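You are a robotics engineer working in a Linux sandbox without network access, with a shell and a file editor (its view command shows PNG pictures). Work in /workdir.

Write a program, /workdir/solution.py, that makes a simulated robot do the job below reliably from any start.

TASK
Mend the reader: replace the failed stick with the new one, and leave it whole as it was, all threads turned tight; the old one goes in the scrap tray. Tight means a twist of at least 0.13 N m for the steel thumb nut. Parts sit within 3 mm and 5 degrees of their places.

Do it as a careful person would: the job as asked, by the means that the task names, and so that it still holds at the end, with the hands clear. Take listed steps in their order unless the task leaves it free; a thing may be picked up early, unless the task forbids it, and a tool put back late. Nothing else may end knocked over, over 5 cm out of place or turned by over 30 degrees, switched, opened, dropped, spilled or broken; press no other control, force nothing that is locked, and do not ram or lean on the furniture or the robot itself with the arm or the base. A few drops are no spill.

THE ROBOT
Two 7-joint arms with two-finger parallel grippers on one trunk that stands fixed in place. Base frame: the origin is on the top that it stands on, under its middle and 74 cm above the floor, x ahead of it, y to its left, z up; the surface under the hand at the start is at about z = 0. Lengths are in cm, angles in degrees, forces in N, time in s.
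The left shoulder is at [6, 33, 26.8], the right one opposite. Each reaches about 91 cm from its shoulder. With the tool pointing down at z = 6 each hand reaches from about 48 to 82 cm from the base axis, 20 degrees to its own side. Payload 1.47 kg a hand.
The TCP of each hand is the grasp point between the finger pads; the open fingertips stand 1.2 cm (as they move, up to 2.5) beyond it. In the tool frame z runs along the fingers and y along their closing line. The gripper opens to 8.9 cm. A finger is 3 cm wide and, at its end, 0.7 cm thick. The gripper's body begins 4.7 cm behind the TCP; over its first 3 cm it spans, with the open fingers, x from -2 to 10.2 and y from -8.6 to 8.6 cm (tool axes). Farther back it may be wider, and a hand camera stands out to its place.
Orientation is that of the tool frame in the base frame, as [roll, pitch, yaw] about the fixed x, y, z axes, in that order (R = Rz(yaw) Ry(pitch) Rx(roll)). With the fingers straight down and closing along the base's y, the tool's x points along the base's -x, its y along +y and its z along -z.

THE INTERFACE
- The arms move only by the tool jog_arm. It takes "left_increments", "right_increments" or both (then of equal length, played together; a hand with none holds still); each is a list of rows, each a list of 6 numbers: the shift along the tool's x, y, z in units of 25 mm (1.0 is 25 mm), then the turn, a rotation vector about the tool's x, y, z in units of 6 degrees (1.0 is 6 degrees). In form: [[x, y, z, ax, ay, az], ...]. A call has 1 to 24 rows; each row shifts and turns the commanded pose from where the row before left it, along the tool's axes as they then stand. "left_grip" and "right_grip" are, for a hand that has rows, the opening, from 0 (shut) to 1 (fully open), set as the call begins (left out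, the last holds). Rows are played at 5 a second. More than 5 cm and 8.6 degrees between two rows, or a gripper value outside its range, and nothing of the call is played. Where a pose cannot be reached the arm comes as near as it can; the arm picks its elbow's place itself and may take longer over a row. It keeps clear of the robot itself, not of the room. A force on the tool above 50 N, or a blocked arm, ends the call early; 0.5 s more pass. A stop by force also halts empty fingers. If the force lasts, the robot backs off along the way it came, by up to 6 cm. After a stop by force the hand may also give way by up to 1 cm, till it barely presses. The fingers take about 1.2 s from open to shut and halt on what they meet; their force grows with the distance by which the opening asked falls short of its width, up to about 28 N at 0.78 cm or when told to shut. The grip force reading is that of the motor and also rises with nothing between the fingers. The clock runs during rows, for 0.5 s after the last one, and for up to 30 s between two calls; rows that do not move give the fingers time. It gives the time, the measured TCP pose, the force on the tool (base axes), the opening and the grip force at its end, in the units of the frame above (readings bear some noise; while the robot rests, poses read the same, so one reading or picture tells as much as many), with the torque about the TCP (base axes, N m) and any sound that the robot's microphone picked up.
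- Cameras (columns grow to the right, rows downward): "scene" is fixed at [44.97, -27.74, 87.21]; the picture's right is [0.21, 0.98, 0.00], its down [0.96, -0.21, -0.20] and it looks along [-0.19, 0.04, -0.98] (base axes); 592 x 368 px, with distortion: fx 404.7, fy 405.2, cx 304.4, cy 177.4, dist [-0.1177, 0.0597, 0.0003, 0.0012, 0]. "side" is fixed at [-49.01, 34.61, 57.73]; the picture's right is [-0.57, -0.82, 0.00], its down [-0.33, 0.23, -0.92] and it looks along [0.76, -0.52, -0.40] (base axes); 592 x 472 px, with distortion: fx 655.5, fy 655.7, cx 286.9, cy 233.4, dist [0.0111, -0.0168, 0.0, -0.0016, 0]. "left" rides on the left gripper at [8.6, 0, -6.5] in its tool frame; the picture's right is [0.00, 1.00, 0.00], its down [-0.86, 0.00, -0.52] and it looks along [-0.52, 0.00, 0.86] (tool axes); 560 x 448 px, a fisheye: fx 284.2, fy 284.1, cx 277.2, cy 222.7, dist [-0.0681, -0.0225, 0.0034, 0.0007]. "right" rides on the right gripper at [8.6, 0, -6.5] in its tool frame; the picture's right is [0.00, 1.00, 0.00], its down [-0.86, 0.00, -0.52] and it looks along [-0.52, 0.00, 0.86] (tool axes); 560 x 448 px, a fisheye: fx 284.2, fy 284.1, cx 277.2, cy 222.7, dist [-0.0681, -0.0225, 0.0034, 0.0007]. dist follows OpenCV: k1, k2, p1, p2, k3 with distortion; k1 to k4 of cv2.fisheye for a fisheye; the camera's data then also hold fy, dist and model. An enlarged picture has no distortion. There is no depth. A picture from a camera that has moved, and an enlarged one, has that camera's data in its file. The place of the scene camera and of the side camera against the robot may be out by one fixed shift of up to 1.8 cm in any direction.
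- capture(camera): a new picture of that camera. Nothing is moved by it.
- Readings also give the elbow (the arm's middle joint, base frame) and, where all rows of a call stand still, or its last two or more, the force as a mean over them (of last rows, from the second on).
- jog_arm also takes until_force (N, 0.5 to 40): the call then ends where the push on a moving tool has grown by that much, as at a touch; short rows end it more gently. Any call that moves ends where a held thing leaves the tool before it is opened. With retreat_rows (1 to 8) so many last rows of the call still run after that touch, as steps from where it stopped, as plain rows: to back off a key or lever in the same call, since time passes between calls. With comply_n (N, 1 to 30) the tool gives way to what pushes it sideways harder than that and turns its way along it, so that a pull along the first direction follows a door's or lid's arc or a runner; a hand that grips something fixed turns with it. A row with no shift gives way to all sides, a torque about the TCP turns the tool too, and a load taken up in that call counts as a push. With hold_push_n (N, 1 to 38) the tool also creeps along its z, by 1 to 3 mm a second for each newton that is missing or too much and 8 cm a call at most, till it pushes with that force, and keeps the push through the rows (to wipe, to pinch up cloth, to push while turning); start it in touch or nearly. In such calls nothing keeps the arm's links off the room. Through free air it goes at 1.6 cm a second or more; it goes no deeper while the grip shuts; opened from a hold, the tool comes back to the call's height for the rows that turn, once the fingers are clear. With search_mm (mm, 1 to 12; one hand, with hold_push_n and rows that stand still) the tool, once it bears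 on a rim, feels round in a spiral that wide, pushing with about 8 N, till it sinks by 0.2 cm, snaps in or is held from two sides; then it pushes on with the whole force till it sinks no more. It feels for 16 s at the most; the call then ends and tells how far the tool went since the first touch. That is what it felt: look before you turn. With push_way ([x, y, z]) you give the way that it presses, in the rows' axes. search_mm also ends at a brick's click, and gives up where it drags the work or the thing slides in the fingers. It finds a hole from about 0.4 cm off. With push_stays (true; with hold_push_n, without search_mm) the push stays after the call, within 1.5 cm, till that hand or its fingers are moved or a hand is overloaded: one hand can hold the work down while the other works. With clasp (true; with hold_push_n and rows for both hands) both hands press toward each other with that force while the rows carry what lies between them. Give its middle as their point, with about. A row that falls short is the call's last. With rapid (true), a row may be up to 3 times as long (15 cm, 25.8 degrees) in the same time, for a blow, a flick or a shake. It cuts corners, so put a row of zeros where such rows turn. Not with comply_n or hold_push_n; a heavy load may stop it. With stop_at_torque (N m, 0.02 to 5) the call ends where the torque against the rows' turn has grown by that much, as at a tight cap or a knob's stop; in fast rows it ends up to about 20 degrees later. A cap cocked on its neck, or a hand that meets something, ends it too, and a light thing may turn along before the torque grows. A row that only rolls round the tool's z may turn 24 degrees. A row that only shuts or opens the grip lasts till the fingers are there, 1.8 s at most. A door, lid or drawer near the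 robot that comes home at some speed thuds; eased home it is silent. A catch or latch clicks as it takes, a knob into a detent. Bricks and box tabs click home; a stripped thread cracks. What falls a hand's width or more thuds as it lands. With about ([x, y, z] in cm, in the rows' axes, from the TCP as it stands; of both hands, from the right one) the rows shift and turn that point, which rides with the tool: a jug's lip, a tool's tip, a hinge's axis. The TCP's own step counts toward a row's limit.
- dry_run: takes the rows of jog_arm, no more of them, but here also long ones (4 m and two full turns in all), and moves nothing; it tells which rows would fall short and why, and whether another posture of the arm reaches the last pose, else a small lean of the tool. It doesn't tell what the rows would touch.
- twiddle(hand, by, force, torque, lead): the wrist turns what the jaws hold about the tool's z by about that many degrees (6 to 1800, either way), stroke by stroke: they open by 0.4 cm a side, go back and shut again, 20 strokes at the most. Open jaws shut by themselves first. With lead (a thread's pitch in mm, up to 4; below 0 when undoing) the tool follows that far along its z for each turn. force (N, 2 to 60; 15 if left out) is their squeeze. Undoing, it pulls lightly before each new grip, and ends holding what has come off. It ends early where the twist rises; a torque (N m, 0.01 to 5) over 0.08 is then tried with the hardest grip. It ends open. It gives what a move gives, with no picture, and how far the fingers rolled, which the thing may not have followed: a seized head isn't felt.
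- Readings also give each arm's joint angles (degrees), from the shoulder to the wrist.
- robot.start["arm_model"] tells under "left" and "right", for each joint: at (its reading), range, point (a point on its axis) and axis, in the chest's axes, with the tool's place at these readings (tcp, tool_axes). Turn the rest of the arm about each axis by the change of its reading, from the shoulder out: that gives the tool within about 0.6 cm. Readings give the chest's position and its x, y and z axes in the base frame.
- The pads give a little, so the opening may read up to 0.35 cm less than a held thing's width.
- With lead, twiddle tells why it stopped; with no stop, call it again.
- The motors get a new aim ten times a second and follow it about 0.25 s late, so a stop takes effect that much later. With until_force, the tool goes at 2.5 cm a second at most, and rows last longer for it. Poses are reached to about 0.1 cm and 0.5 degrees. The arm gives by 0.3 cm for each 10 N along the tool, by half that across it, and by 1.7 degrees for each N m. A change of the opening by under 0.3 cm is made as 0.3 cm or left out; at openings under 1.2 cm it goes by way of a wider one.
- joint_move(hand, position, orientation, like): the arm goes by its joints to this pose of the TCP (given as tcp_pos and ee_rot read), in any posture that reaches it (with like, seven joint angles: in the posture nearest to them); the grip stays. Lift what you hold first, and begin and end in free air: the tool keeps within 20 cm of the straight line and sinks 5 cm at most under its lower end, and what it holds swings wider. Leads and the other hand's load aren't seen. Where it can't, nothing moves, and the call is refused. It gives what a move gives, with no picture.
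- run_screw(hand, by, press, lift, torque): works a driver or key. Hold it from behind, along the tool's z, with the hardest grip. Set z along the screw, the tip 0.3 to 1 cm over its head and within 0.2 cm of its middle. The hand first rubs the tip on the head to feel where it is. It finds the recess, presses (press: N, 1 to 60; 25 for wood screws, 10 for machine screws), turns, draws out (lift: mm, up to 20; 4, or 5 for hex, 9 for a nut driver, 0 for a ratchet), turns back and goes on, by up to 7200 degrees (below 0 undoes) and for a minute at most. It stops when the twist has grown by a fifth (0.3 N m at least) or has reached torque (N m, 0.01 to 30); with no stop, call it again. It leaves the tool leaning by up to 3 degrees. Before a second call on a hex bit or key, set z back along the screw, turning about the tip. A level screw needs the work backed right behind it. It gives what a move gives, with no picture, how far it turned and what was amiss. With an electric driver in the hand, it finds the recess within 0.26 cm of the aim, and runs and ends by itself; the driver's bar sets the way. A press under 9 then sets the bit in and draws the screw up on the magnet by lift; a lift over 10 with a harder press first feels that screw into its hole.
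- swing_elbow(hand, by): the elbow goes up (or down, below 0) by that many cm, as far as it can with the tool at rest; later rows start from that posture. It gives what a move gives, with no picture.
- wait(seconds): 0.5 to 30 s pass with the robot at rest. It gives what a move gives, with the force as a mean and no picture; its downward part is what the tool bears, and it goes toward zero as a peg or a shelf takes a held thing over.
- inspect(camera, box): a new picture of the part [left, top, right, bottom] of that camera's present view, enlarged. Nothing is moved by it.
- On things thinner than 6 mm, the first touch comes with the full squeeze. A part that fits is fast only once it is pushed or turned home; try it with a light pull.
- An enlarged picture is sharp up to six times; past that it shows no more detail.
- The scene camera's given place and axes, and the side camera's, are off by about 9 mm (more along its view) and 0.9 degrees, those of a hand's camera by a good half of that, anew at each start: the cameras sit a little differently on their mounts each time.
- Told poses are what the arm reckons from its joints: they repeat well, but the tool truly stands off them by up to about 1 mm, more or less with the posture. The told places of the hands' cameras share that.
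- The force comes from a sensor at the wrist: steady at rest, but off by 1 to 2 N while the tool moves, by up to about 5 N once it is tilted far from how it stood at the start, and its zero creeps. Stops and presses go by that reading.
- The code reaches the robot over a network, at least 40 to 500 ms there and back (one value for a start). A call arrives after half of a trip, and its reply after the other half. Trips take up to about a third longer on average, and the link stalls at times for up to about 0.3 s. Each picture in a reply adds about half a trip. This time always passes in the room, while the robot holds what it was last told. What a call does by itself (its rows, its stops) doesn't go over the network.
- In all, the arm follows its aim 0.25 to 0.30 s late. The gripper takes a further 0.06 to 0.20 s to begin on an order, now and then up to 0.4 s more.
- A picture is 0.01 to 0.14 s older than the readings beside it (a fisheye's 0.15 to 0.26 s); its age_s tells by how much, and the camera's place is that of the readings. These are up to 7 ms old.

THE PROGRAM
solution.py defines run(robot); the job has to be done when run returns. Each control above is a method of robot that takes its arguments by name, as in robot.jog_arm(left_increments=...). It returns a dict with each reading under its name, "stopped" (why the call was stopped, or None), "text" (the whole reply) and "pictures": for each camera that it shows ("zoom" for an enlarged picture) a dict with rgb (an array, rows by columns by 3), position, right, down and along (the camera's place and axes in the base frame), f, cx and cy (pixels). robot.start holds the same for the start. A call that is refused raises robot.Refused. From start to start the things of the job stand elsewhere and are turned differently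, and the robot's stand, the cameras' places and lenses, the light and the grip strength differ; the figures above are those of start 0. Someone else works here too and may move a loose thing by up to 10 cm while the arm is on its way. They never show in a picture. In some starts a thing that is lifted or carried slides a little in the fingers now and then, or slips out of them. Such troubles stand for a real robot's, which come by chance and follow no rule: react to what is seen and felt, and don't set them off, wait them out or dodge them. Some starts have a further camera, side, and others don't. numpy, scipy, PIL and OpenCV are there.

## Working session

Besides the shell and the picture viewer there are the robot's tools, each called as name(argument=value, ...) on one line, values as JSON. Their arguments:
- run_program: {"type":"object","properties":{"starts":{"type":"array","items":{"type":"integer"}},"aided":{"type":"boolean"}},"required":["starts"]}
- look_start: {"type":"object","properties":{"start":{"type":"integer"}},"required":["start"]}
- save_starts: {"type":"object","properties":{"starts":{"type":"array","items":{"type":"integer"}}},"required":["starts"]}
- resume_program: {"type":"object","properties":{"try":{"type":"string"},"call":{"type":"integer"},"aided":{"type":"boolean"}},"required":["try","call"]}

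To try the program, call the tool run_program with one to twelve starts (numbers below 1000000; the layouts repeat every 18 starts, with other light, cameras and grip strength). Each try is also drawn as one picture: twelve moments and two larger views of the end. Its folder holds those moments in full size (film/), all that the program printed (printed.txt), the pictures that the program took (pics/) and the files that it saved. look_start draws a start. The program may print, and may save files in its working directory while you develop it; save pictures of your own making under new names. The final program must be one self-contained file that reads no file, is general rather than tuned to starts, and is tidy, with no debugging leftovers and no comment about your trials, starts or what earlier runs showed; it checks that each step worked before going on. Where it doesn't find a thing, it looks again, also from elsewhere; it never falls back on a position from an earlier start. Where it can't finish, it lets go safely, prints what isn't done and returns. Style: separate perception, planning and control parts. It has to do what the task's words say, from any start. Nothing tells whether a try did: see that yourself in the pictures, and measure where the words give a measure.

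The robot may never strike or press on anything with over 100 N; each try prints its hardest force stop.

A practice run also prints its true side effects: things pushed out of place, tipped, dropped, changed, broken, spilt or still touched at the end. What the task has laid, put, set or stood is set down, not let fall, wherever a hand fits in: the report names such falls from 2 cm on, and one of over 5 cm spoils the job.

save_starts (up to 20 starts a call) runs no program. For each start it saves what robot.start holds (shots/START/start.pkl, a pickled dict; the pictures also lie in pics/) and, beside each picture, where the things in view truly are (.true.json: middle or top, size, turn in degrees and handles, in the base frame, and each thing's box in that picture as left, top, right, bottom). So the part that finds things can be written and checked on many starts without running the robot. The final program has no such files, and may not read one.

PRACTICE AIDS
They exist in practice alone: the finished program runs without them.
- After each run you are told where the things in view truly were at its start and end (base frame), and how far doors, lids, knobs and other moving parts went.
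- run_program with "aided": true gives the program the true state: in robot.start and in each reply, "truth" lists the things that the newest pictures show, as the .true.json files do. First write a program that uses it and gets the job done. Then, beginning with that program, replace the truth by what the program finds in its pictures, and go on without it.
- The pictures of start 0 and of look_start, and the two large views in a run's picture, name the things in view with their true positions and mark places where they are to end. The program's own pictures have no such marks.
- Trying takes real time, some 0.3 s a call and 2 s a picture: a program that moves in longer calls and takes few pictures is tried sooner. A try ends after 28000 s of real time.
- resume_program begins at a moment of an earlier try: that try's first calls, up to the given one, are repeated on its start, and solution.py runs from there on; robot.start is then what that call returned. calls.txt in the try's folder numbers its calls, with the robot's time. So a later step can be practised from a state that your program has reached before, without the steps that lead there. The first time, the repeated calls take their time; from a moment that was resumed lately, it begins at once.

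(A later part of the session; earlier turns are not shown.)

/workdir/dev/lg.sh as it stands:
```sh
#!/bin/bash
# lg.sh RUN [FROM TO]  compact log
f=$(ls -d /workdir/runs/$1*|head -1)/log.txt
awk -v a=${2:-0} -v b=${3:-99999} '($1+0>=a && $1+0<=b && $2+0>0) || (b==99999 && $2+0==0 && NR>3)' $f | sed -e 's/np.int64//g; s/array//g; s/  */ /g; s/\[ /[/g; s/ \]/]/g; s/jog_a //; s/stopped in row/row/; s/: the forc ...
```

```bash
cd /workdir && for s in 188 189; do echo "--- $s"; grep "STOP" runs/054_start$s/log.txt | grep -v "changed by as much\|torque against\|twist" | cut -c1-420; done; echo; cat src/50_job.py
```

```text
--- 188
 399  738.0   jog_a l 3 [-0.07  0.05 -0.14  0.    0.    0.  ] -> [20.67, 6.63, 4.95] [180.0, 0.2, 97.1] F [1.2, -0.5, 6.6] T [-0.02, 0.04, 0.03] w 1.43  HEARD pop, pop STOP stopped in row 3 (right hand): the force on the tool passed its limit at 50 N (the readings are from after the
 742 1375.3   jog_a l 13 [ 0.  0.  0.  0.  0. 47.] torque=0.22 grip=1.1 -> [16.65, -5.47, 5.74] [179.7, 0.1, -87.6] F [-0.3, -0.1, 1.2] T [0.02, 0.06, -0.13] w 2.13   STOP stopped in row 4 (left hand): the torque grew by the amount asked; the commanded pose is now the measured one
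 744 1378.7   jog_a l 13 [ 0.  0.  0.  0.  0. 47.] torque=0.22 grip=1.1 -> [16.64, -5.47, 5.72] [179.8, 0.1, -89.3] F [0.1, -0.3, 0.8] T [0.03, 0.04, -0.16] w 2.13   STOP stopped in row 4 (left hand): the torque grew by the amount asked; the commanded pose is now the measured one
 866 1597.2   jog_a l 13 [ 0.  0.  0.  0.  0. 47.] torque=0.22 grip=1.1 -> [21.76, 9.66, 5.7] [179.8, 0.0, -122.8] F [-0.4, -0.1, 0.8] T [0.02, -0.04, -0.06] w 2.16   STOP stopped in row 11 (left hand): the torque grew by the amount asked; the commanded pose is now the measured one
 868 1600.6   jog_a l 13 [ 0.  0.  0.  0.  0. 47.] torque=0.22 grip=1.1 -> [21.81, 9.68, 5.68] [179.8, 0.0, -88.3] F [0.1, -0.6, 0.4] T [0.05, -0.04, -0.16] w 2.13   STOP stopped in row 4 (left hand): the torque grew by the amount asked; the commanded pose is now the measured one
--- 189
 392  744.1   jog_a l 3 [-0.01  0.03 -0.14  0.    0.    0.  ] -> [19.36, -9.58, 5.26] [-179.8, 0.3, 127.7] F [-0.2, -1.0, 0.2] T [0.13, -0.04, -0.02] w 1.48  HEARD pop STOP stopped in row 3 (right hand): the force on the tool passed its limit at 50 N (the readings are from after the
 744 1425.9   jog_a l 13 [ 0.  0.  0.  0.  0. 47.] torque=0.22 grip=1.1 -> [27.17, -19.13, 5.79] [-180.0, -0.2, -74.2] F [0.3, -0.8, -0.1] T [0.15, 0.0, -0.18] w 2.2   STOP stopped in row 13 (left hand): the torque grew by the amount asked; the commanded pose is now the measured one
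 746 1430.3   jog_a l 13 [ 0.  0.  0.  0.  0. 47.] torque=0.22 grip=1.1 -> [27.14, -19.1, 5.76] [-179.9, -0.2, -34.5] F [0.3, 0.3, 0.0] T [0.12, 0.0, -0.19] w 2.13   STOP stopped in row 4 (left hand): the torque grew by the amount asked; the commanded pose is now the measured one
 865 1648.5   jog_a l 13 [ 0.  0.  0.  0.  0. 47.] torque=0.22 grip=1.1 -> [17.24, -6.6, 5.69] [179.7, -0.1, -73.6] F [0.6, -0.5, -0.7] T [0.09, 0.02, -0.11] w 2.17   STOP stopped in row 13 (left hand): the torque grew by the amount asked; the commanded pose is now the measured one
 867 1652.7   jog_a l 13 [ 0.  0.  0.  0.  0. 47.] torque=0.22 grip=1.1 -> [17.22, -6.56, 5.67] [179.9, 0.0, -39.3] F [1.0, -0.3, -0.9] T [0.14, 0.03, -0.19] w 2.13   STOP stopped in row 5 (left hand): the torque grew by the amount asked; the commanded pose is now the measured one



# ======================================================================================
# The job
# ======================================================================================

class Job(Handler):
    SWING = 23.5        # how far the jaws may roll to each side beside the hood
    TIGHT, JUST_TIGHT = 0.22, 0.17      # N m, the second for jaws that slip; the task asks for 0.13 at least
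    PLUG_HOLDS, STICK_HOLDS = (36, 38, 40), (25, 32, 36)    # how hard the reader is held down, from try to try

    def __init__(self, robot):
        super().__init__(robot)
        self.seats = dict(SEATS)

    def steps(self):
        first, second = NUTS
        return [("find the reader, the new stick and the tray", self.survey),
                ("take the first nut off", lambda: self.remove_nut(first)),
                ("take the second nut off", lambda: self.remove_nut(second)),
                ("take the hood off", lambda: self.transfer("hood")),
                ("take the heat sink off", lambda: self.transfer("heat sink")),
                ("look into the reader", self.look_inside),
                ("pull the plug", self.pull_plug),
                ("put the plug aside", lambda: self.transfer("plug")),
                ("draw the old stick from its socket", self.unseat_stick),
                ("put the old stick in the tray", self.scrap_stick),
                ("lay the new stick in", self.lay_stick),
                ("push the new stick home", self.seat_stick),
                ("push the plug in", self.fit_plug),
                ("put the heat sink on", lambda: self.fit_cover("heat sink")),
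                ("put the hood on", lambda: self.fit_cover("hood")),
                ("put the first nut on", lambda: self.fit_nut(first)),
                ("tighten the first nut", lambda: self.tighten(first)),
                ("put the second nut on", lambda: self.fit_nut(second)),
                ("tighten the second nut", lambda: self.tighten(second)),
                ("check the work", self.check)]

    def seat(self, name):
        return self.world.pose("reader") @ self.seats[name]

    # ---- finding things

    def survey(self):
        world = self.world
        for name in SEATS:
            if name != "new stick":
                world.put(name, SEATS[name], "reader")
        self.discover("reader")
        self.map_table()
        for hand in HANDS[::-1]:
            self.calibrate(self.use(hand))
        self.align_overhead()
        self.discover("tray")
        self.discover("new stick")
        self.map_table()

    def look_over(self, name):
        """Looks at a thing from straight above; gives the arm that did."""
        for _ in range(4):
            pose = self.world.pose(name)
            arm = self.hover_over(place_of(pose), 12, yaw_of(pose) + np.arange(0, 360, 45))
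            if self.locate(arm, name):
                return arm
        raise Failure(f"the {name} does not stay where it is seen")

    def look_inside(self):
        """Only the open reader shows at which end its socket is."""
        before = self.world.pose("reader")
        self.look_over("reader")
        if apart(before, self.world.pose("reader"))[1] > 90:
            for name in ("heat sink", "hood", *NUTS):
                self.seats[name] = turn(z=180) @ self.seats[name]

    # ---- nuts

    def grab_nut(self, nut, way):
        """Puts open jaws round a nut, rolled back for a stroke; gives the arm and that pose."""
        for _ in range(3):
            arm, grasp = self.reach_for(nut, swing=self.SWING)
            start = self.seat(nut) @ grasp @ turn(z=-way * self.SWING)
            if self.come_down(arm, start):
                return arm, start
            arm.rise(self.HOVER)
        raise Failure(f"the fingers can't get round the {nut}")

    def stroke(self, arm, way, firm, **options):
        """Shuts the jaws and rolls them through one stroke, a firm one slowly; way 1 tightens and -1 undoes."""
        rows, squeeze = (12, 1.0) if firm else (2, 0.4)
        roll = [0, 0, 0, 0, 0, way * 2 * self.SWING / rows]
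        stopped = arm.jog([STILL] + [roll] * rows, NUT_GRASP.width - squeeze, **options)
        if abs(arm.opening - NUT_GRASP.width) > 0.3:
            raise Failure("the nut is not between the fingers")
        return stopped

    def swing_back(self, arm, start):
        roll = np.clip(between(arm.aim, start)[5] / 2, -24, 24)
        arm.jog([STILL] + [[0, 0, 0, 0, 0, roll]] * 2, NUT_GRASP.width + 0.6)

    def loosen(self, arm, start):
        """Undoes a nut in firm strokes until one meets no more twist; tells whether that came about."""
        for _ in range(5):
            self.stroke(arm, -1, firm=True)
            self.swing_back(arm, start)
            stopped = self.stroke(arm, -1, firm=True, stop_at_torque=self.JUST_TIGHT)
            self.swing_back(arm, start)
            if not stopped:
                return True
        return False

    def unscrew(self, nut):
        arm, start = self.grab_nut(nut, -1)
        if not self.loosen(arm, start):
            raise Failure(f"the {nut} is too tight for the fingers")
        for count in range(3, 80):
            self.stroke(arm, -1, firm=False)
            if count >= 42 and count % 3 == 0 and self.light_pull(arm) < 1.6:
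                arm.grip(NUT_GRASP.opening)
                arm.rise(self.HOVER)
                self.world.put(nut, raised(self.seats[nut], THREAD_LENGTH), "reader")
                return
            self.swing_back(arm, start)
        raise Failure(f"the {nut} does not come off its thread")

    def remove_nut(self, nut):
        if self.world.parent(nut) == "reader":
            self.unscrew(nut)
        self.transfer(nut)

    @staticmethod
    def light_pull(arm):
        """Pulls lightly at what the jaws hold and lets it down again; gives the force that it withstood."""
        rest, lift = arm.force, arm.step_along(UP, 0.13)
        arm.jog([lift, lift, STILL, STILL])
        pull = rest[2] - arm.force[2]
        arm.jog([-lift, -lift])
        return pull

    def fit_nut(self, nut):
        self.transfer(nut, [Place("reader", raised(self.seats[nut], THREAD_LENGTH))], self.start_nut, self.SWING)

    def start_nut(self, arm, pose):
        """Lowers a nut onto its thread.  One that is upside down, which doesn't show, sinks past the thread's start."""
        if not self.thread_on(arm, pose, STUD_TOP - pose[2, 3]):
            return False
        arm.feel(raised(arm.aim, -self.height_over(arm, pose) - THREAD_LENGTH), 5, 0.1)
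        if self.height_over(arm, pose) < -0.27:
            self.turn_over(arm.load)
            self.fallen[arm.load] = []
            return False
        return self.height_over(arm, pose) < 0.18

    def run_down(self, arm, start):
        """Turns a nut until two strokes in a row have ended at the full twist; tells whether they did."""
        stops = 0
        for count in range(70):
            twist = self.TIGHT if count < 56 else self.JUST_TIGHT
            stopped = self.stroke(arm, 1, firm=stops > 0 or not 0 < count < 40, stop_at_torque=twist)
            stops = stops + 1 if stopped and "torque" in stopped else 0
            if stops == 2:
                return True
            self.swing_back(arm, start)
        return False

    def tighten(self, nut):
        for _ in range(2):
            arm, start = self.grab_nut(nut, 1)
            tight = self.run_down(arm, start)
            arm.grip(NUT_GRASP.opening)
            arm.rise(self.HOVER)
            self.world.put(nut, self.seats[nut], "reader")
            self.locate(arm, nut, self.seat(nut))
            seen = self.refit(arm, nut, (0.5, 0.5, 0, 0, 0, 0))
            if tight and seen and near(nut, self.seat(nut), self.world.pose(nut), 0.25, 4):
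                return
        raise Failure(f"the {nut} does not come tight on the hood")

    # ---- covers

    def fit_cover(self, name):
        place = Place("reader", self.seats[name])
        self.transfer(name, [place], functools.partial(self.slide_on, depth=STUD_TOP - place.offset[2, 3]))

    # ---- work with two hands

    def take_places(self, holds, works):
        """Brings one hand near a hold on the reader and the other near its work on it.

        Gives the holding arm, its tool pose, the working arm and its pose in the reader's frame.
        """
        world = self.world
        for _ in range(4):
            hand, *chosen = self.planner.choose_pair(*[[(world.pose("reader") @ pose, *rest) for pose, *rest in options]
                                                       for options in (holds, works)])
            holder, worker = self.use(hand), self.arms[other_hand(hand)]
            hold, work = holds[chosen[0]], works[chosen[1]]
            if self.stand_by(holder, *hold[:2]):
                tool = world.pose("reader") @ hold[0]
                if self.stand_by(worker, *work[:2]):
                    return holder, tool, worker, work[0]
            self.stand_back(holder, worker)
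        raise Failure("the hands do not get to their places at the reader")

    def stand_by(self, arm, pose, opening):
        tool = self.world.pose("reader") @ pose
        arm.grip(opening)
        return self.travel(arm, tool @ shift(z=-5.5), tool) and self.locate(arm, "reader")

    def stand_back(self, holder, worker):
        """Draws the free hands back along their fingers, and sends the holding one away."""
        for arm in (worker, holder):
            if not arm.at_rest and not arm.load:
                arm.move(arm.pose @ shift(z=-8), pace=1.5)
        self.rest(holder)

    def join_in(self, worker, work, grasp):
        """Grips with the second hand once the first has its hold; tells whether that went well."""
        if not self.locate(worker, "reader", self.world.pose("reader") @ work):
            return False
        tool = self.world.pose("reader") @ work
        return self.come_down(worker, tool, -tool[:3, 2]) and self.close_on(worker, grasp)

    @staticmethod
    def press_down(arm, tool, force):
        """Leans shut fingers on the reader until they bear this force."""
        if arm.feel(raised(tool, 0.7), 6, 0.5):
            return False
        arm.zero_force()
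        arm.feel(raised(tool, -0.4), 4, 0.15)
        return arm.is_at(tool, 0.4) and arm.bear(force)

    def pull_plug(self):
        grasp = GRASPS["plug"]
        for force in self.PLUG_HOLDS:
            if self.world.parent("plug") != "reader":
                return
            holder, hold, worker, work = self.take_places(stick_presses(), plug_grasps())
            to_socket = self.world.pose("reader")[:3, 0]    # a press away from it would unseat the stick
            if self.press_down(holder, hold, force * UP - 3 * to_socket) and self.join_in(worker, work, grasp):
                tool = worker.pose
                if worker.urge(UP, 0.6 * force + 5, 1.2):
                    worker.feel(raised(tool, 1.6), 8, 0.2)
                is_out = worker.push[2] > -3.5 and abs(worker.opening - grasp.width) < 0.25
                worker.ease()
                if is_out:
                    self.attach(worker, "plug", tool)
            holder.ease()
            if not worker.load:
                worker.grip(grasp.opening)
            self.stand_back(holder, worker)
        if self.world.parent("plug") == "reader":
            raise Failure("the plug does not come out")

    def fit_plug(self):
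        """Stands the plug in its hole and presses it home; without a click it has to withstand a light pull."""
        places = [Place("reader", raised(SEATS["plug"], PLUG_PROUD) @ turn(z=yaw), abs(yaw) / 40)
                  for yaw in (0, -12, 12)]
        for _ in range(3):
            self.transfer("plug", places, functools.partial(self.slide_on, depth=PIN_LENGTH - PLUG_PROUD))
            if self.press_plug() or self.plug_holds():
                return self.world.put("plug", SEATS["plug"], "reader")
        raise Failure("the plug does not go home")

    def press_plug(self):
        """Presses on the plug with shut fingers; tells whether it clicked."""
        poses, _, costs = map(np.array, zip(*plug_presses()))
        for _ in range(4):
            hand, index = self.planner.choose_visit(self.world.pose("reader") @ poses, extra=costs)
            arm = self.use(hand)
            if self.stand_by(arm, poses[index], 0.0):
                self.press_down(arm, self.world.pose("reader") @ poses[index], 39 * UP)
                clicked = bool(arm.heard)
                arm.ease()
                arm.rise(self.HOVER)
                return clicked
        return False

    def plug_holds(self):
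        arm, grasp = self.reach_for("plug")
        holds = (self.come_down(arm, self.world.pose("plug") @ grasp) and self.close_on(arm, GRASPS["plug"])
                 and self.light_pull(arm) > 2.5)
        arm.grip(GRASPS["plug"].opening)
        arm.rise(self.HOVER)
        return holds

    def slide_stick(self, name, way, travel, force):
        """Pushes (way 1) or pulls (-1) the stick in the bay while the other hand holds the reader down."""
        works = [(self.world.offset(name) @ shift(-0.1) @ pose, STICK_GRASP.opening, cost)
                 for pose, cost in grasps_of(name)]
        holder, hold, worker, work = self.take_places(plate_presses(), works)
        if self.press_down(holder, hold, force * UP) and self.join_in(worker, work, STICK_GRASP):
            tool, along = worker.pose, way * self.world.pose("reader")[:3, 0]
            if way > 0:
                worker.bear(4 * UP)
            if worker.urge(along, force + 3, travel) and way < 0:
                worker.ease()
                worker.feel(shift(*travel * along) @ tool, 4, 0.1)
            worker.ease()
        worker.grip(STICK_GRASP.opening)
        holder.ease()
        self.stand_back(holder, worker)
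        self.measure_stick(worker, name)

    def measure_stick(self, arm, name):
        """Looks how far the stick lies behind its seat, if need be also from other sides."""
        self.world.put(name, self.seats[name] @ shift(-STICK_TRAVEL / 2), "reader")
        for height in (None, 12, 17):
            if height:
                arm = self.hover_over(place_of(self.seat(name)), height, yaw_of(arm.pose) + np.arange(60, 301, 40))
            self.locate(arm, "reader")
            if self.refit(arm, name, (0.7, 0.15, 0, 0, 0, 1.5)):
                self.locate(arm, "reader")
                return
        raise Failure(f"the {name} is not in the bay")

    def stick_gap(self, name):
        return self.seats[name][0, 3] - self.world.offset(name)[0, 3]

    def unseat_stick(self):
        self.measure_stick(self.look_over("reader"), "old stick")
        for force in self.STICK_HOLDS:
            self.slide_stick("old stick", -1, max(STICK_TRAVEL - self.stick_gap("old stick"), 0.1), force)
            if self.stick_gap("old stick") > STICK_TRAVEL - 0.14:
                return
        raise Failure("the old stick does not leave its socket")

    def seat_stick(self):
        for force in self.STICK_HOLDS:
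            self.slide_stick("new stick", 1, self.stick_gap("new stick") + 0.6, force)
            if self.stick_gap("new stick") < 0.12:
                self.world.put("new stick", self.seats["new stick"], "reader")
                return
        raise Failure("the new stick does not go home")

    # ---- sticks

    def scrap_stick(self):
        places = [Place("tray", flat(x, 0, TRAY_FLOOR, yaw) @ shift(0.28), abs(x) / 2)
                  for x in (0, -1.2, 1.2) for yaw in (0, 180)]
        self.transfer("old stick", places, self.set_down)

    def lay_stick(self):
        place = Place("reader", SEATS["new stick"] @ shift(-STICK_TRAVEL - 0.04))
        self.transfer("new stick", [place], functools.partial(self.slide_on, depth=0.45))

    # ---- the end

    def check(self):
        """A last look at the whole reader; then the hands go away."""
        self.look_over("reader")
        self.clear_view()

    def back_off(self):
        """Takes the strain off the hands and draws them back from their work."""
        for arm in self.arms.values():
            with contextlib.suppress(Failure):
                if not arm.at_rest:
                    arm.ease()
                    if not arm.load and arm.asked_opening < arm.opening - 0.2:
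                        arm.grip(arm.opening + 1.1)
        for arm in self.arms.values():
            with contextlib.suppress(Failure):
                if arm.pose[2, 3] < 12:
                    arm.feel(raised(arm.pose, 3) if arm.load else arm.pose @ shift(z=-8), 8, 0.5)

    def attempt(self, step):
        """Does a step, and begins it anew if it fails; the third failure is final."""
        for arm in self.arms.values():
            arm.dead_ends.clear()
        for _ in range(2):
            try:
                return step()
            except Failure as trouble:
                print(f"Trouble: {trouble}; beginning the step again.")
                self.back_off()
        return step()

    def let_go(self):
        """Sets down what is still held, if need be where the hand is, and takes the hands away."""
        self.back_off()
        for arm in self.arms.values():
            with contextlib.suppress(Failure):
                if arm.load:
                    self.transfer(arm.load)
            with contextlib.suppress(Failure):
                if arm.load:
                    arm.feel(raised(arm.pose, -arm.pose[2, 3]), 4, 0.4)
                    self.release(arm, Place(None, self.world.pose(arm.load)))
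        with contextlib.suppress(Failure):
            self.clear_view()


def run(robot):
    job = Job(robot)
    steps = job.steps()
    for index, (label, step) in enumerate(steps):
        try:
            job.attempt(step)
        except Exception as trouble:    # whatever it is, the hands must let go safely
            print(f"Could not {label}: {trouble}.")
            job.let_go()
            print("Not done: " + "; ".join(label for label, _ in steps[index:]) + ".")
            return
    print("The reader is mended.")
```

```bash
cd /workdir && dev/lg.sh 054_start188 376 406; echo; dev/lg.sh 054_start189 372 399
```

```text
 376 705.0 RATE reader left 0.92 [19.2 2.11 -0.01] yaw -107.8 moved [0.04 -0.09 -0.01 -0.07 0.08 0] 
 376 705.0 LOCATE True
 377 708.3 r 11 [-0.4 -0.06 4.85 0.02 -0.07 0.09] force=6 -> [18.5, -0.76, 5.66] [-179.9, 35.9, -72.7] F [0.5, 1.0, 0.3] T [-0.14, 0.06, 0.06] w 0.0 q [63 -7 1 162 96 24 46] 
 378 710.2 r 9 [0.65 0.02 0.85 -0.01 -0.05 0.04] force=4 -> [18.48, -0.8, 5.09] [-179.9, 35.9, -72.7] F [0.7, 1.1, 0.7] T [-0.16, 0.08, 0.08] w 0.0 STOP row 7 (right hand) touch
 379 711.5 r 3 [0.18 0.01 0.21 0 0 0] -> [18.48, -0.8, 5.08] [-179.9, 36.0, -72.6] F [-1.3, -2.1, 9.7] T [-0.21, 0.14, 0.08] w 0.0 
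 380 712.8 r 3 [0.2 0.05 0.19 0 0 0] -> [18.48, -0.8, 5.08] [-179.9, 36.0, -72.6] F [-2.8, -4.3, 16.3] T [-0.26, 0.18, 0.07] w 0.0 
 381 714.0 r 3 [0.22 0.08 0.16 0 0 0] -> [18.48, -0.81, 5.07] [-179.8, 36.3, -72.5] F [-3.8, -4.4, 23.5] T [-0.26, 0.22, 0.05] w 0.0 
 382 715.3 r 3 [0.22 0.13 0.11 0 0 0] -> [18.49, -0.84, 5.07] [-179.8, 36.9, -72.5] F [-2.2, -2.9, 26.9] T [-0.23, 0.18, 0.08] w 0.0 
 383 716.6 r 3 [0.23 0.13 0.1 0 0 0] -> [18.49, -0.85, 5.06] [-179.6, 37.1, -72.4] F [-2.4, -2.1, 30.9] T [-0.19, 0.19, 0.06] w 0.0 
 384 717.9 r 3 [0.18 0.14 0.04 0 0 0] -> [18.49, -0.87, 5.05] [-179.3, 37.4, -72.2] F [-0.8, -0.5, 33.8] T [-0.14, 0.14, 0.07] w 0.0 
 385 719.1 r 3 [0.11 0.09 0 0 0 0] -> [18.49, -0.88, 5.05] [-179.1, 37.6, -72.1] F [0.7, 2.2, 31.6] T [-0.06, 0.12, 0.1] w 0.0 
 386 720.4 r 3 [0.1 0.03 0.07 0 0 0] -> [18.49, -0.88, 5.04] [-179.1, 37.6, -72.1] F [-0.7, 0.2, 37.7] T [-0.1, 0.14, 0.07] w 0.0 
 387 721.7 r 3 [0.04 0.08 -0.07 0 0 0] -> [18.48, -0.88, 5.05] [-179.0, 37.6, -72.0] F [1.8, 2.2, 33.6] T [-0.07, 0.07, 0.13] w 0.0 
 388 722.9 r 3 [0.08 0 0.03 0 0 0] -> [18.48, -0.89, 5.05] [-179.0, 37.8, -72.0] F [0.4, 3.0, 35.7] T [-0.05, 0.09, 0.07] w 0.0 
 388 722.9 BEAR (True, [('left', ([-0.1, -0.3, 0.3])), ('right', ([-0.1, 2. , 35.4]))])
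 389 722.9 RATE reader left 0.89 [19.21 2.12 0] yaw -107.8 moved [-0.01 0 0 -0.1 0.06 0.04] 
 389 722.9 LOCATE True
 390 725.6 l 8 [-0.02 -0.09 3.1 -0.01 0.06 -0.06] force=6 -> [20.39, 7.07, 6.73] [-179.8, 0.0, 97.1] F [0.3, -0.1, 0.6] T [0.01, 0.06, 0.02] w 2.57 
 391 727.6 l 7 [-0.02 0 2.4 -0.04 0.03 -0.03] force=5 -> [20.4, 7.08, 4.4] [-179.8, 0.0, 97.1] F [0.6, -0.4, 1.0] T [0.06, 0.09, 0.03] w 2.57 
 391 727.6 COME_DOWN True
 392 729.1 l 1 [0 0 0 0 0 0] grip=0.47 -> [20.4, 7.08, 4.41] [-179.9, 0.0, 97.1] F [0.3, -0.5, 1.1] T [0.06, 0.08, 0.03] w 1.49 
 392 729.1 CLOSE_ON True
 392 729.1 JOIN_IN True
 393 730.4 l 3 [0 0 -0.14 0 0 0] -> [20.4, 7.08, 4.41] [-179.9, 0.0, 97.1] F [1.0, -1.3, -2.2] T [0.04, 0.07, 0.03] w 1.49 
 394 731.7 l 3 [-0.02 0.01 -0.14 0 0 0] -> [20.4, 7.08, 4.41] [-179.8, 0.0, 97.0] F [-0.9, -3.7, -5.2] T [0.03, 0.11, 0.03] w 1.49 
 395 732.9 l 3 [-0.07 -0.04 -0.14 0 0 0] -> [20.4, 7.07, 4.41] [-179.9, -0.2, 97.2] F [2.6, -3.0, -10.1] T [0.07, 0.03, 0.04] w 1.49 
 396 734.2 l 3 [-0.06 0.05 -0.14 0 0 0] -> [20.39, 7.07, 4.41] [-179.8, -0.2, 97.2] F [3.3, -3.9, -13.1] T [0.05, 0.03, 0.04] w 1.49 
 397 735.5 l 3 [-0.09 0.06 -0.14 0 0 0] -> [20.39, 7.07, 4.42] [-179.7, -0.3, 97.0] F [1.4, -5.2, -16.8] T [0.06, 0.11, 0.02] w 1.49 
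 398 736.8 l 3 [-0.11 0.01 -0.14 0 0 0] -> [20.36, 7.07, 4.44] [-179.7, -0.5, 97.1] F [2.9, -3.2, -18.5] T [0.15, 0.07, 0.03] w 1.49 
 399 738.0 l 3 [-0.07 0.05 -0.14 0 0 0] -> [20.67, 6.63, 4.95] [180.0, 0.2, 97.1] F [1.2, -0.5, 6.6] T [-0.02, 0.04, 0.03] w 1.43 HEARD pop, pop STOP row 3 (right hand): the force on the tool passed its limit at 50 N (the readings
 399 738.0 URGE (True, [('left', ([0.9, -0.4, 6.])), ('right', ([0 , 0.5, 0]))])
 400 740.4 l 9 [0.45 -0.18 -1.33 0.1 0.2 0] force=8 -> [20.2, 7.47, 5.9] [-179.6, -0.6, 97.0] F [0.5, -0.1, 0.7] T [0.03, 0.08, 0.03] w 1.43 HEARD snap 
 401 741.7 l 3 [0.41 -0.15 0.11 0.3 0.6 0.1] -> [20.02, 7.85, 5.8] [-179.4, -1.3, 97.0] F [0.4, -0.1, 0.7] T [0.01, 0.07, 0.03] w 1.43 
 402 742.8 r 2 [-0.04 0.01 0.03 0 0 0] -> [18.44, -0.86, 5.07] [-179.1, 37.7, -72.0] F [0.4, 1.1, 0.3] T [-0.16, 0.06, 0.07] w 0.0 
 403 744.9 r 7 [0 0 -8. 0 0 0] -> [19.85, -5.56, 11.32] [-179.1, 37.7, -72.0] F [0.5, 1.0, 0.2] T [-0.13, 0.07, 0.06] w 0.0 q [53 -30 -2 172 66 32 67] 
 403 744.9 ROUTE ('right', ([-39.04, -59.02, 34.]), 'top 34.0 cost 8.3')
 403 744.9 APPROACH (([-150., 0., -0., 98., 0., 82., 0]), '0.0')
 403 744.9 ROUTE ('right', ([19.85, -5.56, 34.]), 'top 34.0 cost 0.0')
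 403 744.9 ROUTE ('right', ([19.85, -5.56, 34.]), 'top 34.0 cost 0.0')
 403 744.9 ROUTE ('right', ([19.85, -5.56, 34.]), 'top 34.0 cost 0.0')
 403 744.9 ROUTE ('right', ([19.85, -5.56, 34.]), 'top 34.0 cost 0.2')
 403 744.9 ROUTE ('right', ([19.85, -5.56, 34.]), 'top 34.0 cost 1.2')
 403 744.9 ROUTE ('right', ([19.85, -5.56, 34.]), 'top 34.0 cost 12.9')
 404 748.9 r 14 [-7.92 -0.18 -20.77 -0.87 37.7 -0.3] -> [19.81, -5.56, 33.98] [179.8, 0.1, -72.0] F [-0.2, 0.1, 0.6] T [0.0, -0.03, -0.01] w 0.0 q [32 -37 22 128 13 87 121] 
 405 754.1 joint r 1 [0 0 0 0 0 0] -> [-35.61, -56.97, 33.93] [-179.8, 0.0, -150.1] F [-0.2, -0.1, 0.5] T [0.02, -0.03, -0.01] w 0.0 q [-138 0 -12 98 0 81 0] 
 405 754.1 ROUTE ('right', ([-39.04, -59.02, 34.]), 'top 34.0 cost 0.0')
 406 756.2 r 7 [4. -0.02 -0.02 -0.06 0 -0.03] -> [-39.04, -59.01, 33.96] [-179.8, 0.0, -150.1] F [0.0, 0.1, 0.5] T [0.0, -0.01, -0.01] w 0.0 
 406 756.2 TRAVEL True
 406 756.2 ===== 7 put the plug aside
 406 756.2 ROUTE ('left', ([14.89, -14.49, 6.89]), 'top 8.5 cost 0.5')
 406 756.2 APPROACH (([80., 0., -0., 98., 0., 82., -133.]), '0.0')

 372 716.6 r 9 [0.63 0.02 0.89 -0.04 0.03 -0.02] force=4 -> [24.07, -15.27, 5.08] [-179.9, 36.1, -52.0] F [-0.1, 0.1, -0.6] T [0.08, 0.05, -0.02] w 0.0 STOP row 7 (right hand) touch
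 373 718.0 r 3 [0.18 0 0.21 0 0 0] -> [24.08, -15.27, 5.07] [-179.9, 36.2, -52.0] F [-3.2, -0.1, 10.2] T [0.04, 0.17, 0.01] w 0.0 
 374 719.3 r 3 [0.18 0.03 0.22 0 0 0] -> [24.08, -15.28, 5.07] [-179.8, 36.2, -51.9] F [-3.7, -0.7, 16.6] T [0.08, 0.2, -0.01] w 0.0 
 375 720.6 r 3 [0.18 0.05 0.21 0 0 0] -> [24.08, -15.28, 5.06] [-179.9, 36.4, -52.0] F [-6.7, -0.8, 27.6] T [0.05, 0.31, -0.01] w 0.0 
 376 722.0 r 3 [0.11 0.15 0.16 0 0 0] -> [24.08, -15.29, 5.05] [-179.7, 36.6, -51.8] F [-7.5, 2.3, 33.8] T [0.12, 0.34, -0.03] w 0.0 
 377 723.3 r 3 [-0.05 0.12 0.08 0 0 0] -> [24.07, -15.3, 5.05] [-179.3, 36.4, -51.6] F [-5.5, 2.5, 35.1] T [0.16, 0.27, -0.02] w 0.0 
 378 724.6 r 3 [-0.04 0.07 0.03 0 0 0] -> [24.07, -15.3, 5.05] [-179.3, 36.4, -51.6] F [-5.5, 2.5, 35.1] T [0.16, 0.26, -0.02] w 0.0 
 379 725.9 r 3 [-0.04 0.07 0.03 0 0 0] -> [24.06, -15.3, 5.05] [-179.1, 36.3, -51.5] F [-3.6, 2.5, 34.1] T [0.16, 0.23, 0.01] w 0.0 
 379 725.9 BEAR (True, [('left', ([0.2, 0 , -0.2])), ('right', ([-3.5, 2.3, 34.9]))])
 380 725.9 RATE reader left 0.96 [22.07 -12.84 0.01] yaw -52.1 moved [0 0 0.01 -0.06 -0.04 -0.01] 
 380 725.9 LOCATE True
 381 728.6 l 8 [-0.03 0.05 3.06 0.05 -0.04 0.18] force=6 -> [19.21, -9.21, 6.74] [-179.9, 0.0, 128.2] F [-0.1, -0.4, -0.1] T [0.06, -0.01, -0.02] w 2.58 
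 382 730.7 l 7 [-0.02 0.01 2.4 -0.01 -0.01 0.08] force=5 -> [19.22, -9.15, 4.39] [-179.9, 0.0, 128.2] F [-0.1, -0.4, -0.1] T [0.05, -0.02, -0.03] w 2.58 
 382 730.7 COME_DOWN True
 383 732.2 l 1 [0 0 0 0 0 0] grip=0.47 -> [19.22, -9.15, 4.41] [-179.9, 0.0, 127.7] F [-0.1, -0.6, 0.0] T [0.06, -0.03, -0.02] w 1.48 
 383 732.2 CLOSE_ON True
 383 732.2 JOIN_IN True
 384 733.6 l 3 [0 0 -0.14 0 0 0] -> [19.22, -9.15, 4.41] [-179.9, 0.0, 127.7] F [0.3, -1.6, -3.2] T [0.04, -0.01, -0.02] w 1.48 
 385 734.9 l 3 [-0.02 -0.01 -0.14 0 0 0] -> [19.22, -9.15, 4.41] [-179.9, 0.0, 127.7] F [0.5, -2.2, -6.3] T [0.05, 0.0, -0.02] w 1.48 
 386 736.2 l 3 [-0.04 -0.01 -0.14 0 0 0] -> [19.23, -9.16, 4.41] [180.0, -0.2, 127.7] F [0.6, -0.6, -11.4] T [0.09, -0.02, -0.02] w 1.48 
 387 737.5 l 3 [-0.01 0.01 -0.14 0 0 0] -> [19.23, -9.16, 4.41] [180.0, -0.2, 127.7] F [0.8, 0.1, -15.2] T [0.14, 0.0, -0.02] w 1.48 
 388 738.8 l 3 [0 0.03 -0.14 0 0 0] -> [19.26, -9.2, 4.48] [-179.8, -0.1, 127.6] F [0.6, -3.5, -19.5] T [0.08, 0.04, -0.03] w 1.48 
 389 740.1 l 3 [-0.06 -0.03 -0.14 0 0 0] -> [19.27, -9.2, 4.55] [-179.9, -0.2, 127.7] F [1.6, -2.3, -19.8] T [0.13, 0.02, -0.02] w 1.48 
 390 741.5 l 3 [-0.06 0.01 -0.14 0 0 0] -> [19.29, -9.2, 4.68] [-179.9, -0.3, 127.6] F [-0.6, -2.8, -20.3] T [0.13, 0.04, -0.04] w 1.48 
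 391 742.8 l 3 [-0.03 -0.04 -0.14 0 0 0] -> [19.31, -9.22, 4.75] [180.0, -0.3, 127.7] F [1.1, -0.3, -20.7] T [0.1, -0.01, -0.02] w 1.48 
 392 744.1 l 3 [-0.01 0.03 -0.14 0 0 0] -> [19.36, -9.58, 5.26] [-179.8, 0.3, 127.7] F [-0.2, -1.0, 0.2] T [0.13, -0.04, -0.02] w 1.48 HEARD pop STOP row 3 (right hand): the force on the tool passed its limit at 50 N (the readings
 392 744.1 URGE (True, [('left', ([-0.1, -0.6, 0.3])), ('right', ([-0.7, -0.5, 2.3]))])
 393 746.0 l 6 [0.4 0.13 -0.77 -0.1 0.3 0] force=8 -> [19.21, -9.0, 5.82] [179.9, -0.4, 127.7] F [-0.1, -0.5, -0.5] T [0.07, 0.0, -0.04] w 1.48 
 394 747.1 l 2 [0.12 0.08 0.19 -0.2 0.4 0] -> [19.19, -8.82, 5.61] [179.6, -0.8, 127.7] F [0.0, -0.4, -0.5] T [0.05, -0.01, -0.03] w 1.48 
 395 748.3 r 2 [-0.05 0.01 -0.09 -0.04 0 0.08] -> [24.06, -15.51, 5.09] [-179.0, 36.1, -51.6] F [0.0, 0.1, -0.7] T [0.06, 0.1, 0.02] w 0.0 
 396 750.4 r 7 [-0.01 0 -8.01 0.04 0 -0.08] -> [26.93, -19.3, 11.54] [-179.0, 36.1, -51.7] F [0.0, 0.3, -1.0] T [0.03, 0.09, 0.01] w 0.0 q [4 -20 4 159 36 65 36] 
 396 750.4 ROUTE ('right', ([-39.01, -59. , 34.]), 'top 34.0 cost 8.3')
 396 750.4 APPROACH (([-151., 0., 1., 98., -0., 81., 0]), '0.0')
 396 750.4 ROUTE ('right', ([31.11, -16.56, 34.]), 'top 34.0 cost 0.1')
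 396 750.4 ROUTE ('right', ([26.93, -19.3 , 34.]), 'top 34.0 cost 0.2')
 396 750.4 ROUTE ('right', ([31.11, -16.56, 34.]), 'top 34.0 cost 0.1')
 396 750.4 ROUTE ('right', ([31.11, -16.56, 34.]), 'top 34.0 cost 0.1')
 396 750.4 ROUTE ('right', ([31.11, -16.56, 34.]), 'top 34.0 cost 0.2')
 396 750.4 ROUTE ('right', ([31.11, -16.56, 34.]), 'top 42.0 cost 1.5')
 397 754.4 r 14 [-7.15 -5.2 -20.86 -0.93 36.1 -0.26] -> [31.13, -16.51, 34.0] [179.7, 0.0, -51.8] F [0.0, 0.0, -0.6] T [0.0, 0.03, 0.01] w 0.0 q [2 -38 22 129 13 87 70] 
 398 758.2 joint r 1 [0 0 0 0 0 0] -> [-35.63, -56.84, 34.02] [-179.9, 0.4, -150.0] F [0.2, 0.2, -0.8] T [-0.03, 0.06, 0.01] w 0.0 q [-142 0 -9 98 0 82 0] 
 398 758.2 ROUTE ('right', ([-39.01, -59. , 34.]), 'top 34.0 cost 0.0')
 399 760.4 r 7 [4.01 -0.18 0 -0.1 0.4 0] -> [-38.92, -59.17, 33.97] [179.8, -0.5, -150.0] F [0.3, 0.0, -0.6] T [0.0, 0.08, 0.01] w 0.0 
 399 760.4 TRAVEL True
 399 760.4 ===== 7 put the plug aside
 399 760.4 ROUTE ('left', ([33.12, -24. , 6.88]), 'top 8.5 cost 0.0')
 399 760.4 APPROACH (([67., 0., -3., 98., 0., 81., -108.]), '0.0')
```

```bash
cd /workdir && cat src/40_arm.py
```

```text
# ======================================================================================
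# Control
# ======================================================================================

STILL, UP = np.zeros(6), np.array([0.0, 0.0, 1.0])


class Arm:
    """One arm with its gripper and camera.

    pose is where the tool is read to be.  aim is where it was told to be, which is what rows start from;
    the two differ by the arm's give while it is strained by a push or pull.
    """

    ROW_UNITS, FULL_OPENING = np.array([2.5, 2.5, 2.5, 6, 6, 6]), 8.9
    GIVE = 0.045    # cm for each N

    def __init__(self, robot, name, world, arms):
        self.robot, self.name, self.world, self.arms = robot, name, world, arms
        self.chain = Chain(robot.start["arm_model"][name], robot.start["chest position"])
        self.camera = Camera(robot, name, doubt=3.0)
        self.at_rest = self.strained = self.bumped = False
        self.asked_opening = self.FULL_OPENING
        self.dead_ends = []     # tool poses that it failed to get to
        self.read(robot.start)
        self.aim, self.free_force = self.pose, self.force
        self.mount = inverse(self.pose) @ self.camera.first.pose

    def read(self, reply):
        self.pose = shift(*reply[f"{self.name}_tcp_pos"])
        self.pose[:3, :3] = Rotation.from_euler("xyz", reply[f"{self.name}_ee_rot"], degrees=True).as_matrix()
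        self.joints = np.array(reply[f"{self.name}_joint angles"])
        self.force, self.torque = np.array(reply[f"{self.name}_force"]), np.array(reply[f"{self.name}_wrist_torque"])
        self.opening = reply[f"{self.name}_grip_width"]
        self.heard = reply.get("heard")
        self.world.put(self.name, self.pose)

    @property
    def load(self):
        """The name of the part in the fingers, if any."""
        return next(iter(self.world.riders(self.name)), None)

    def call(self, control, **arguments):
        try:
            reply = getattr(self.robot, control)(**arguments)
        except self.robot.Refused as refusal:
            raise Failure(f"the robot refused a move ({refusal})") from refusal
        for arm in self.arms.values():
            arm.read(reply)
            if reply["stopped"] and arm.strained:       # a stop gives both arms a new aim
                arm.aim = shift(*-self.GIVE * arm.push) @ arm.pose
        return reply["stopped"]

    def jog(self, steps, opening=None, **options):
        """Plays steps along the tool's axes; gives the reason if they were cut short."""
        options[f"{self.name}_increments"] = (np.array(steps) / self.ROW_UNITS).tolist()
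        if opening is not None:
            self.asked_opening = opening
            options[f"{self.name}_grip"] = float(np.clip(opening / self.FULL_OPENING, 0, 1))
        stopped = self.call("jog_arm", **options)
        self.track(functools.reduce(nudge, steps, self.aim), stopped)
        return stopped

    def track(self, aim, stopped):
        """Notes the aim after a move.  The tool stands a little off it by chance, so readings count in part."""
        if self.strained:
            self.aim = self.aim if stopped else aim
        elif not stopped and self.is_at(aim, 0.16, 0.8):
            self.aim = nudge(aim, 0.3 * between(aim, self.pose))
        else:
            self.aim = self.pose
        self.feel_load(stopped)

    def feel_load(self, stopped):
        """Raises Dropped if the fingers have closed where the load was."""
        name = self.load
        if name and stopped:
            self.call("wait", seconds=0.6)
        if name and abs(self.opening - GRASPS[name].width) > 0.4:
            self.world.put(name, levelled(self.world.pose(name)))
            self.strained = False
            self.grip(GRASPS[name].opening)
            raise Dropped(f"the {name} slipped out of the fingers")

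    def grip(self, opening):
        self.jog([STILL], opening)

    def glide(self, poses, pace=3.5, opening=None, **options):
        """Goes straight through the poses at so many cm a row; a pose given twice is a short halt."""
        steps, here = [], self.aim
        for pose in poses:
            distance, angle = apart(here, pose)
            count = int(max(distance / pace, angle / 7.5)) + 1
            way, rotation = (place_of(pose) - place_of(here)) / count, between(here, pose)[3:] / count
            for _ in range(count):
                steps.append(np.r_[way @ here[:3, :3], rotation])
                here = nudge(here, steps[-1])
        steps.append(STILL)
        for first in range(0, len(steps), 24):
            goal = functools.reduce(nudge, steps[first:first + 24], self.aim)
            stopped = self.jog(steps[first:first + 24], opening, **options)
            if stopped or not self.is_at(goal, 1.5, 5):
                return stopped
        return None

    def is_at(self, pose, distance=0.6, angle=2.5):
        return bool(np.all(np.less(apart(self.pose, pose), (distance, angle))))

    def move(self, *poses, pace=3.5):
        """Goes through free air."""
        stopped = self.glide(poses, pace)
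        if stopped:
            raise Failure(f"the {self.name} arm was stopped ({stopped})")
        if not self.is_at(poses[-1], 1.5, 5):
            self.dead_ends.append(poses[-1])
            raise Unreachable(f"the {self.name} arm falls short")

    def settle(self, pose):
        """Goes to a nearby pose and makes up for the small errors of the move."""
        for _ in range(3):
            if np.any(np.greater(apart(self.aim, pose), (0.035, 0.25))):
                self.move(pose, pace=1.5)

    def feel(self, pose, force, pace):
        """Goes toward a pose until it touches something; tells whether it did."""
        touched = self.glide([pose], pace, until_force=force) is not None
        if not touched and not self.is_at(pose, 0.25 + self.GIVE * force):
            self.dead_ends.append(pose)
        return touched

    def rise(self, height, pace=1.5):
        self.move(raised(self.aim, height), pace=pace)

    @property
    def is_aloft(self):
        return self.pose[2, 3] > Planner.SAFE_HEIGHT - 2

    def jump(self, pose, posture):
        """Goes by the joints, which can change the arm's posture; tells whether the robot found a way."""
        if not self.is_aloft:   # such a move swings wide
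            return False
        angles = Rotation.from_matrix(pose[:3, :3]).as_euler("xyz", degrees=True)
        try:
            stopped = self.call("joint_move", hand=self.name, position=place_of(pose).tolist(),
                                orientation=angles.tolist(), like=np.asarray(posture).tolist())
        except Failure:
            return False
        self.track(pose, stopped)
        return not stopped

    def step_along(self, way, length):
        return np.r_[length * way @ self.pose[:3, :3], 0, 0, 0]

    @property
    def push(self):
        """The force on the tool, less what was read when it was last known to be free."""
        return self.force - self.free_force

    def zero_force(self):
        self.free_force = self.force

    def urge(self, way, limit, travel):
        """Pushes or pulls bit by bit and gives way sideways; true once it clicks or has come so far with ease."""
        start, bearing, self.strained = place_of(self.pose), self.push, True
        for _ in range(30):
            sideways = np.cross(way, np.cross(self.push - bearing, way))
            stopped = self.jog([self.step_along(way + sideways / 6, 0.07)] * 2 + [STILL])
            resistance = -self.push @ way
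            if self.heard:
                return True
            if stopped or resistance > limit or (place_of(self.pose) - start) @ way > travel:
                return not stopped and resistance < 4
        return False

    def bear(self, force):
        """Leans on what it touches; true once the tool bears this force, or at a click."""
        start, self.strained = place_of(self.pose), True
        for _ in range(16):
            surplus = self.push - force
            if np.linalg.norm(surplus) < 2.5 or self.heard:
                return True
            step = self.step_along(unit(surplus), min(0.013 * np.linalg.norm(surplus), 0.14))
            if self.jog([step, step, STILL]) or np.linalg.norm(place_of(self.pose) - start) > 0.8:
                break
        return False

    def ease(self):
        """Takes the strain off the tool without moving it."""
        self.glide([self.pose], 0.3)
        self.strained = False

    def wiggle(self):
        """Circles on what it touches, pressing lightly, so that a part finds its hole."""
        pressed, self.strained = raised(self.aim, -0.2), True
        rings = np.vstack([polygon(0, 0, radius, 8) for radius in (0.15, 0.26)])
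        self.glide([pressed] + [shift(x, y) @ pressed for x, y in rings] + [pressed])
        self.ease()


class Mover:
    """Brings the hands from place to place."""

    def __init__(self, robot):
        self.world, self.floor = World(), Floor()
        self.arms = {}
        self.arms.update({hand: Arm(robot, hand, self.world, self.arms) for hand in HANDS})
        self.planner = Planner(self.arms, self.world, self.floor)

    def travel(self, arm, goal, then=None, swing=0.0):
        """Goes over all things to the goal, in a posture from which `then` can follow; true if it got there."""
        then = goal if then is None else then
        arm.at_rest = False
        for attempt in range(3):
            path, cost = self.planner.route(arm.name, goal, then, swing)
            station, posture, least = self.planner.approach(arm.name, then, swing)
            awkward = cost > least + self.planner.JUMP * (2 if arm.load else 1)
            if attempt or awkward or self.planner.misfolded(arm.name, arm.joints):
                self.regroup(arm, station, posture)
                path, _ = self.planner.route(arm.name, goal, then, swing)
            if self.follow(arm, path):
                return True
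            if arm.bumped:
                break
        arm.dead_ends.append(then)
        return False

    @staticmethod
    def follow(arm, path):
        arm.bumped = not arm.is_at(path[-1], 0.15, 0.6) and bool(arm.glide(path, 2.2 if arm.load else 3.5))
        if arm.bumped:
            arm.dead_ends.append(arm.pose)
        return not arm.bumped and arm.is_at(path[-1])

    def climb(self, arm):
        """Goes up over all things, whichever way is easiest; tells whether it got there."""
        for _ in range(4):
            station = self.planner.station(arm.name, arm.pose)
            goals = [station, lifted(arm.pose, station[2, 3])] + [station @ turn(z=roll) for roll in (-45, 45, -90, 90)]
            routes = [self.planner.route(arm.name, goal, goal) for goal in goals]
            path, _ = routes[np.argmin([cost + 0.4 * k for k, (_, cost) in enumerate(routes)])]
            if self.follow(arm, path) or arm.is_aloft:
                return True
            arm.dead_ends.append(path[-1])
        return False

    def regroup(self, arm, station, posture):
        """Goes up, and by the joints to a posture high over the table."""
        if self.climb(arm) and not arm.jump(station, posture):
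            arm.jump(*self.planner.approach(arm.name, arm.pose)[:2])
            if not arm.jump(station, posture):
                self.follow(arm, self.planner.route(arm.name, station, station)[0])
                arm.jump(station, posture)

    def rest(self, arm):
        if not arm.at_rest and not self.travel(arm, self.planner.rest_pose(arm.name)):
            raise Failure(f"the {arm.name} arm finds no way back")
        arm.at_rest = True

    def clear_view(self):
        for arm in self.arms.values():
            self.rest(arm)

    def use(self, hand):
        """Gets the other arm out of the way."""
        self.rest(self.arms[other_hand(hand)])
        return self.arms[hand]

    def hover_over(self, place, height, azimuths=range(0, 360, 45)):
        """Brings an empty hand over a place, its camera toward one of the azimuths; gives its arm."""
        tools = [shift(*place[:2], height) @ pointing_down(azimuth) for azimuth in azimuths]
        for _ in range(3):
            hand, index = self.planner.choose_visit(tools, [hand for hand in HANDS if not self.arms[hand].load])
            if self.travel(self.use(hand), self.planner.cleared(hand, tools[index])):
                return self.arms[hand]
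        raise Unreachable("no hand finds a way there")
```

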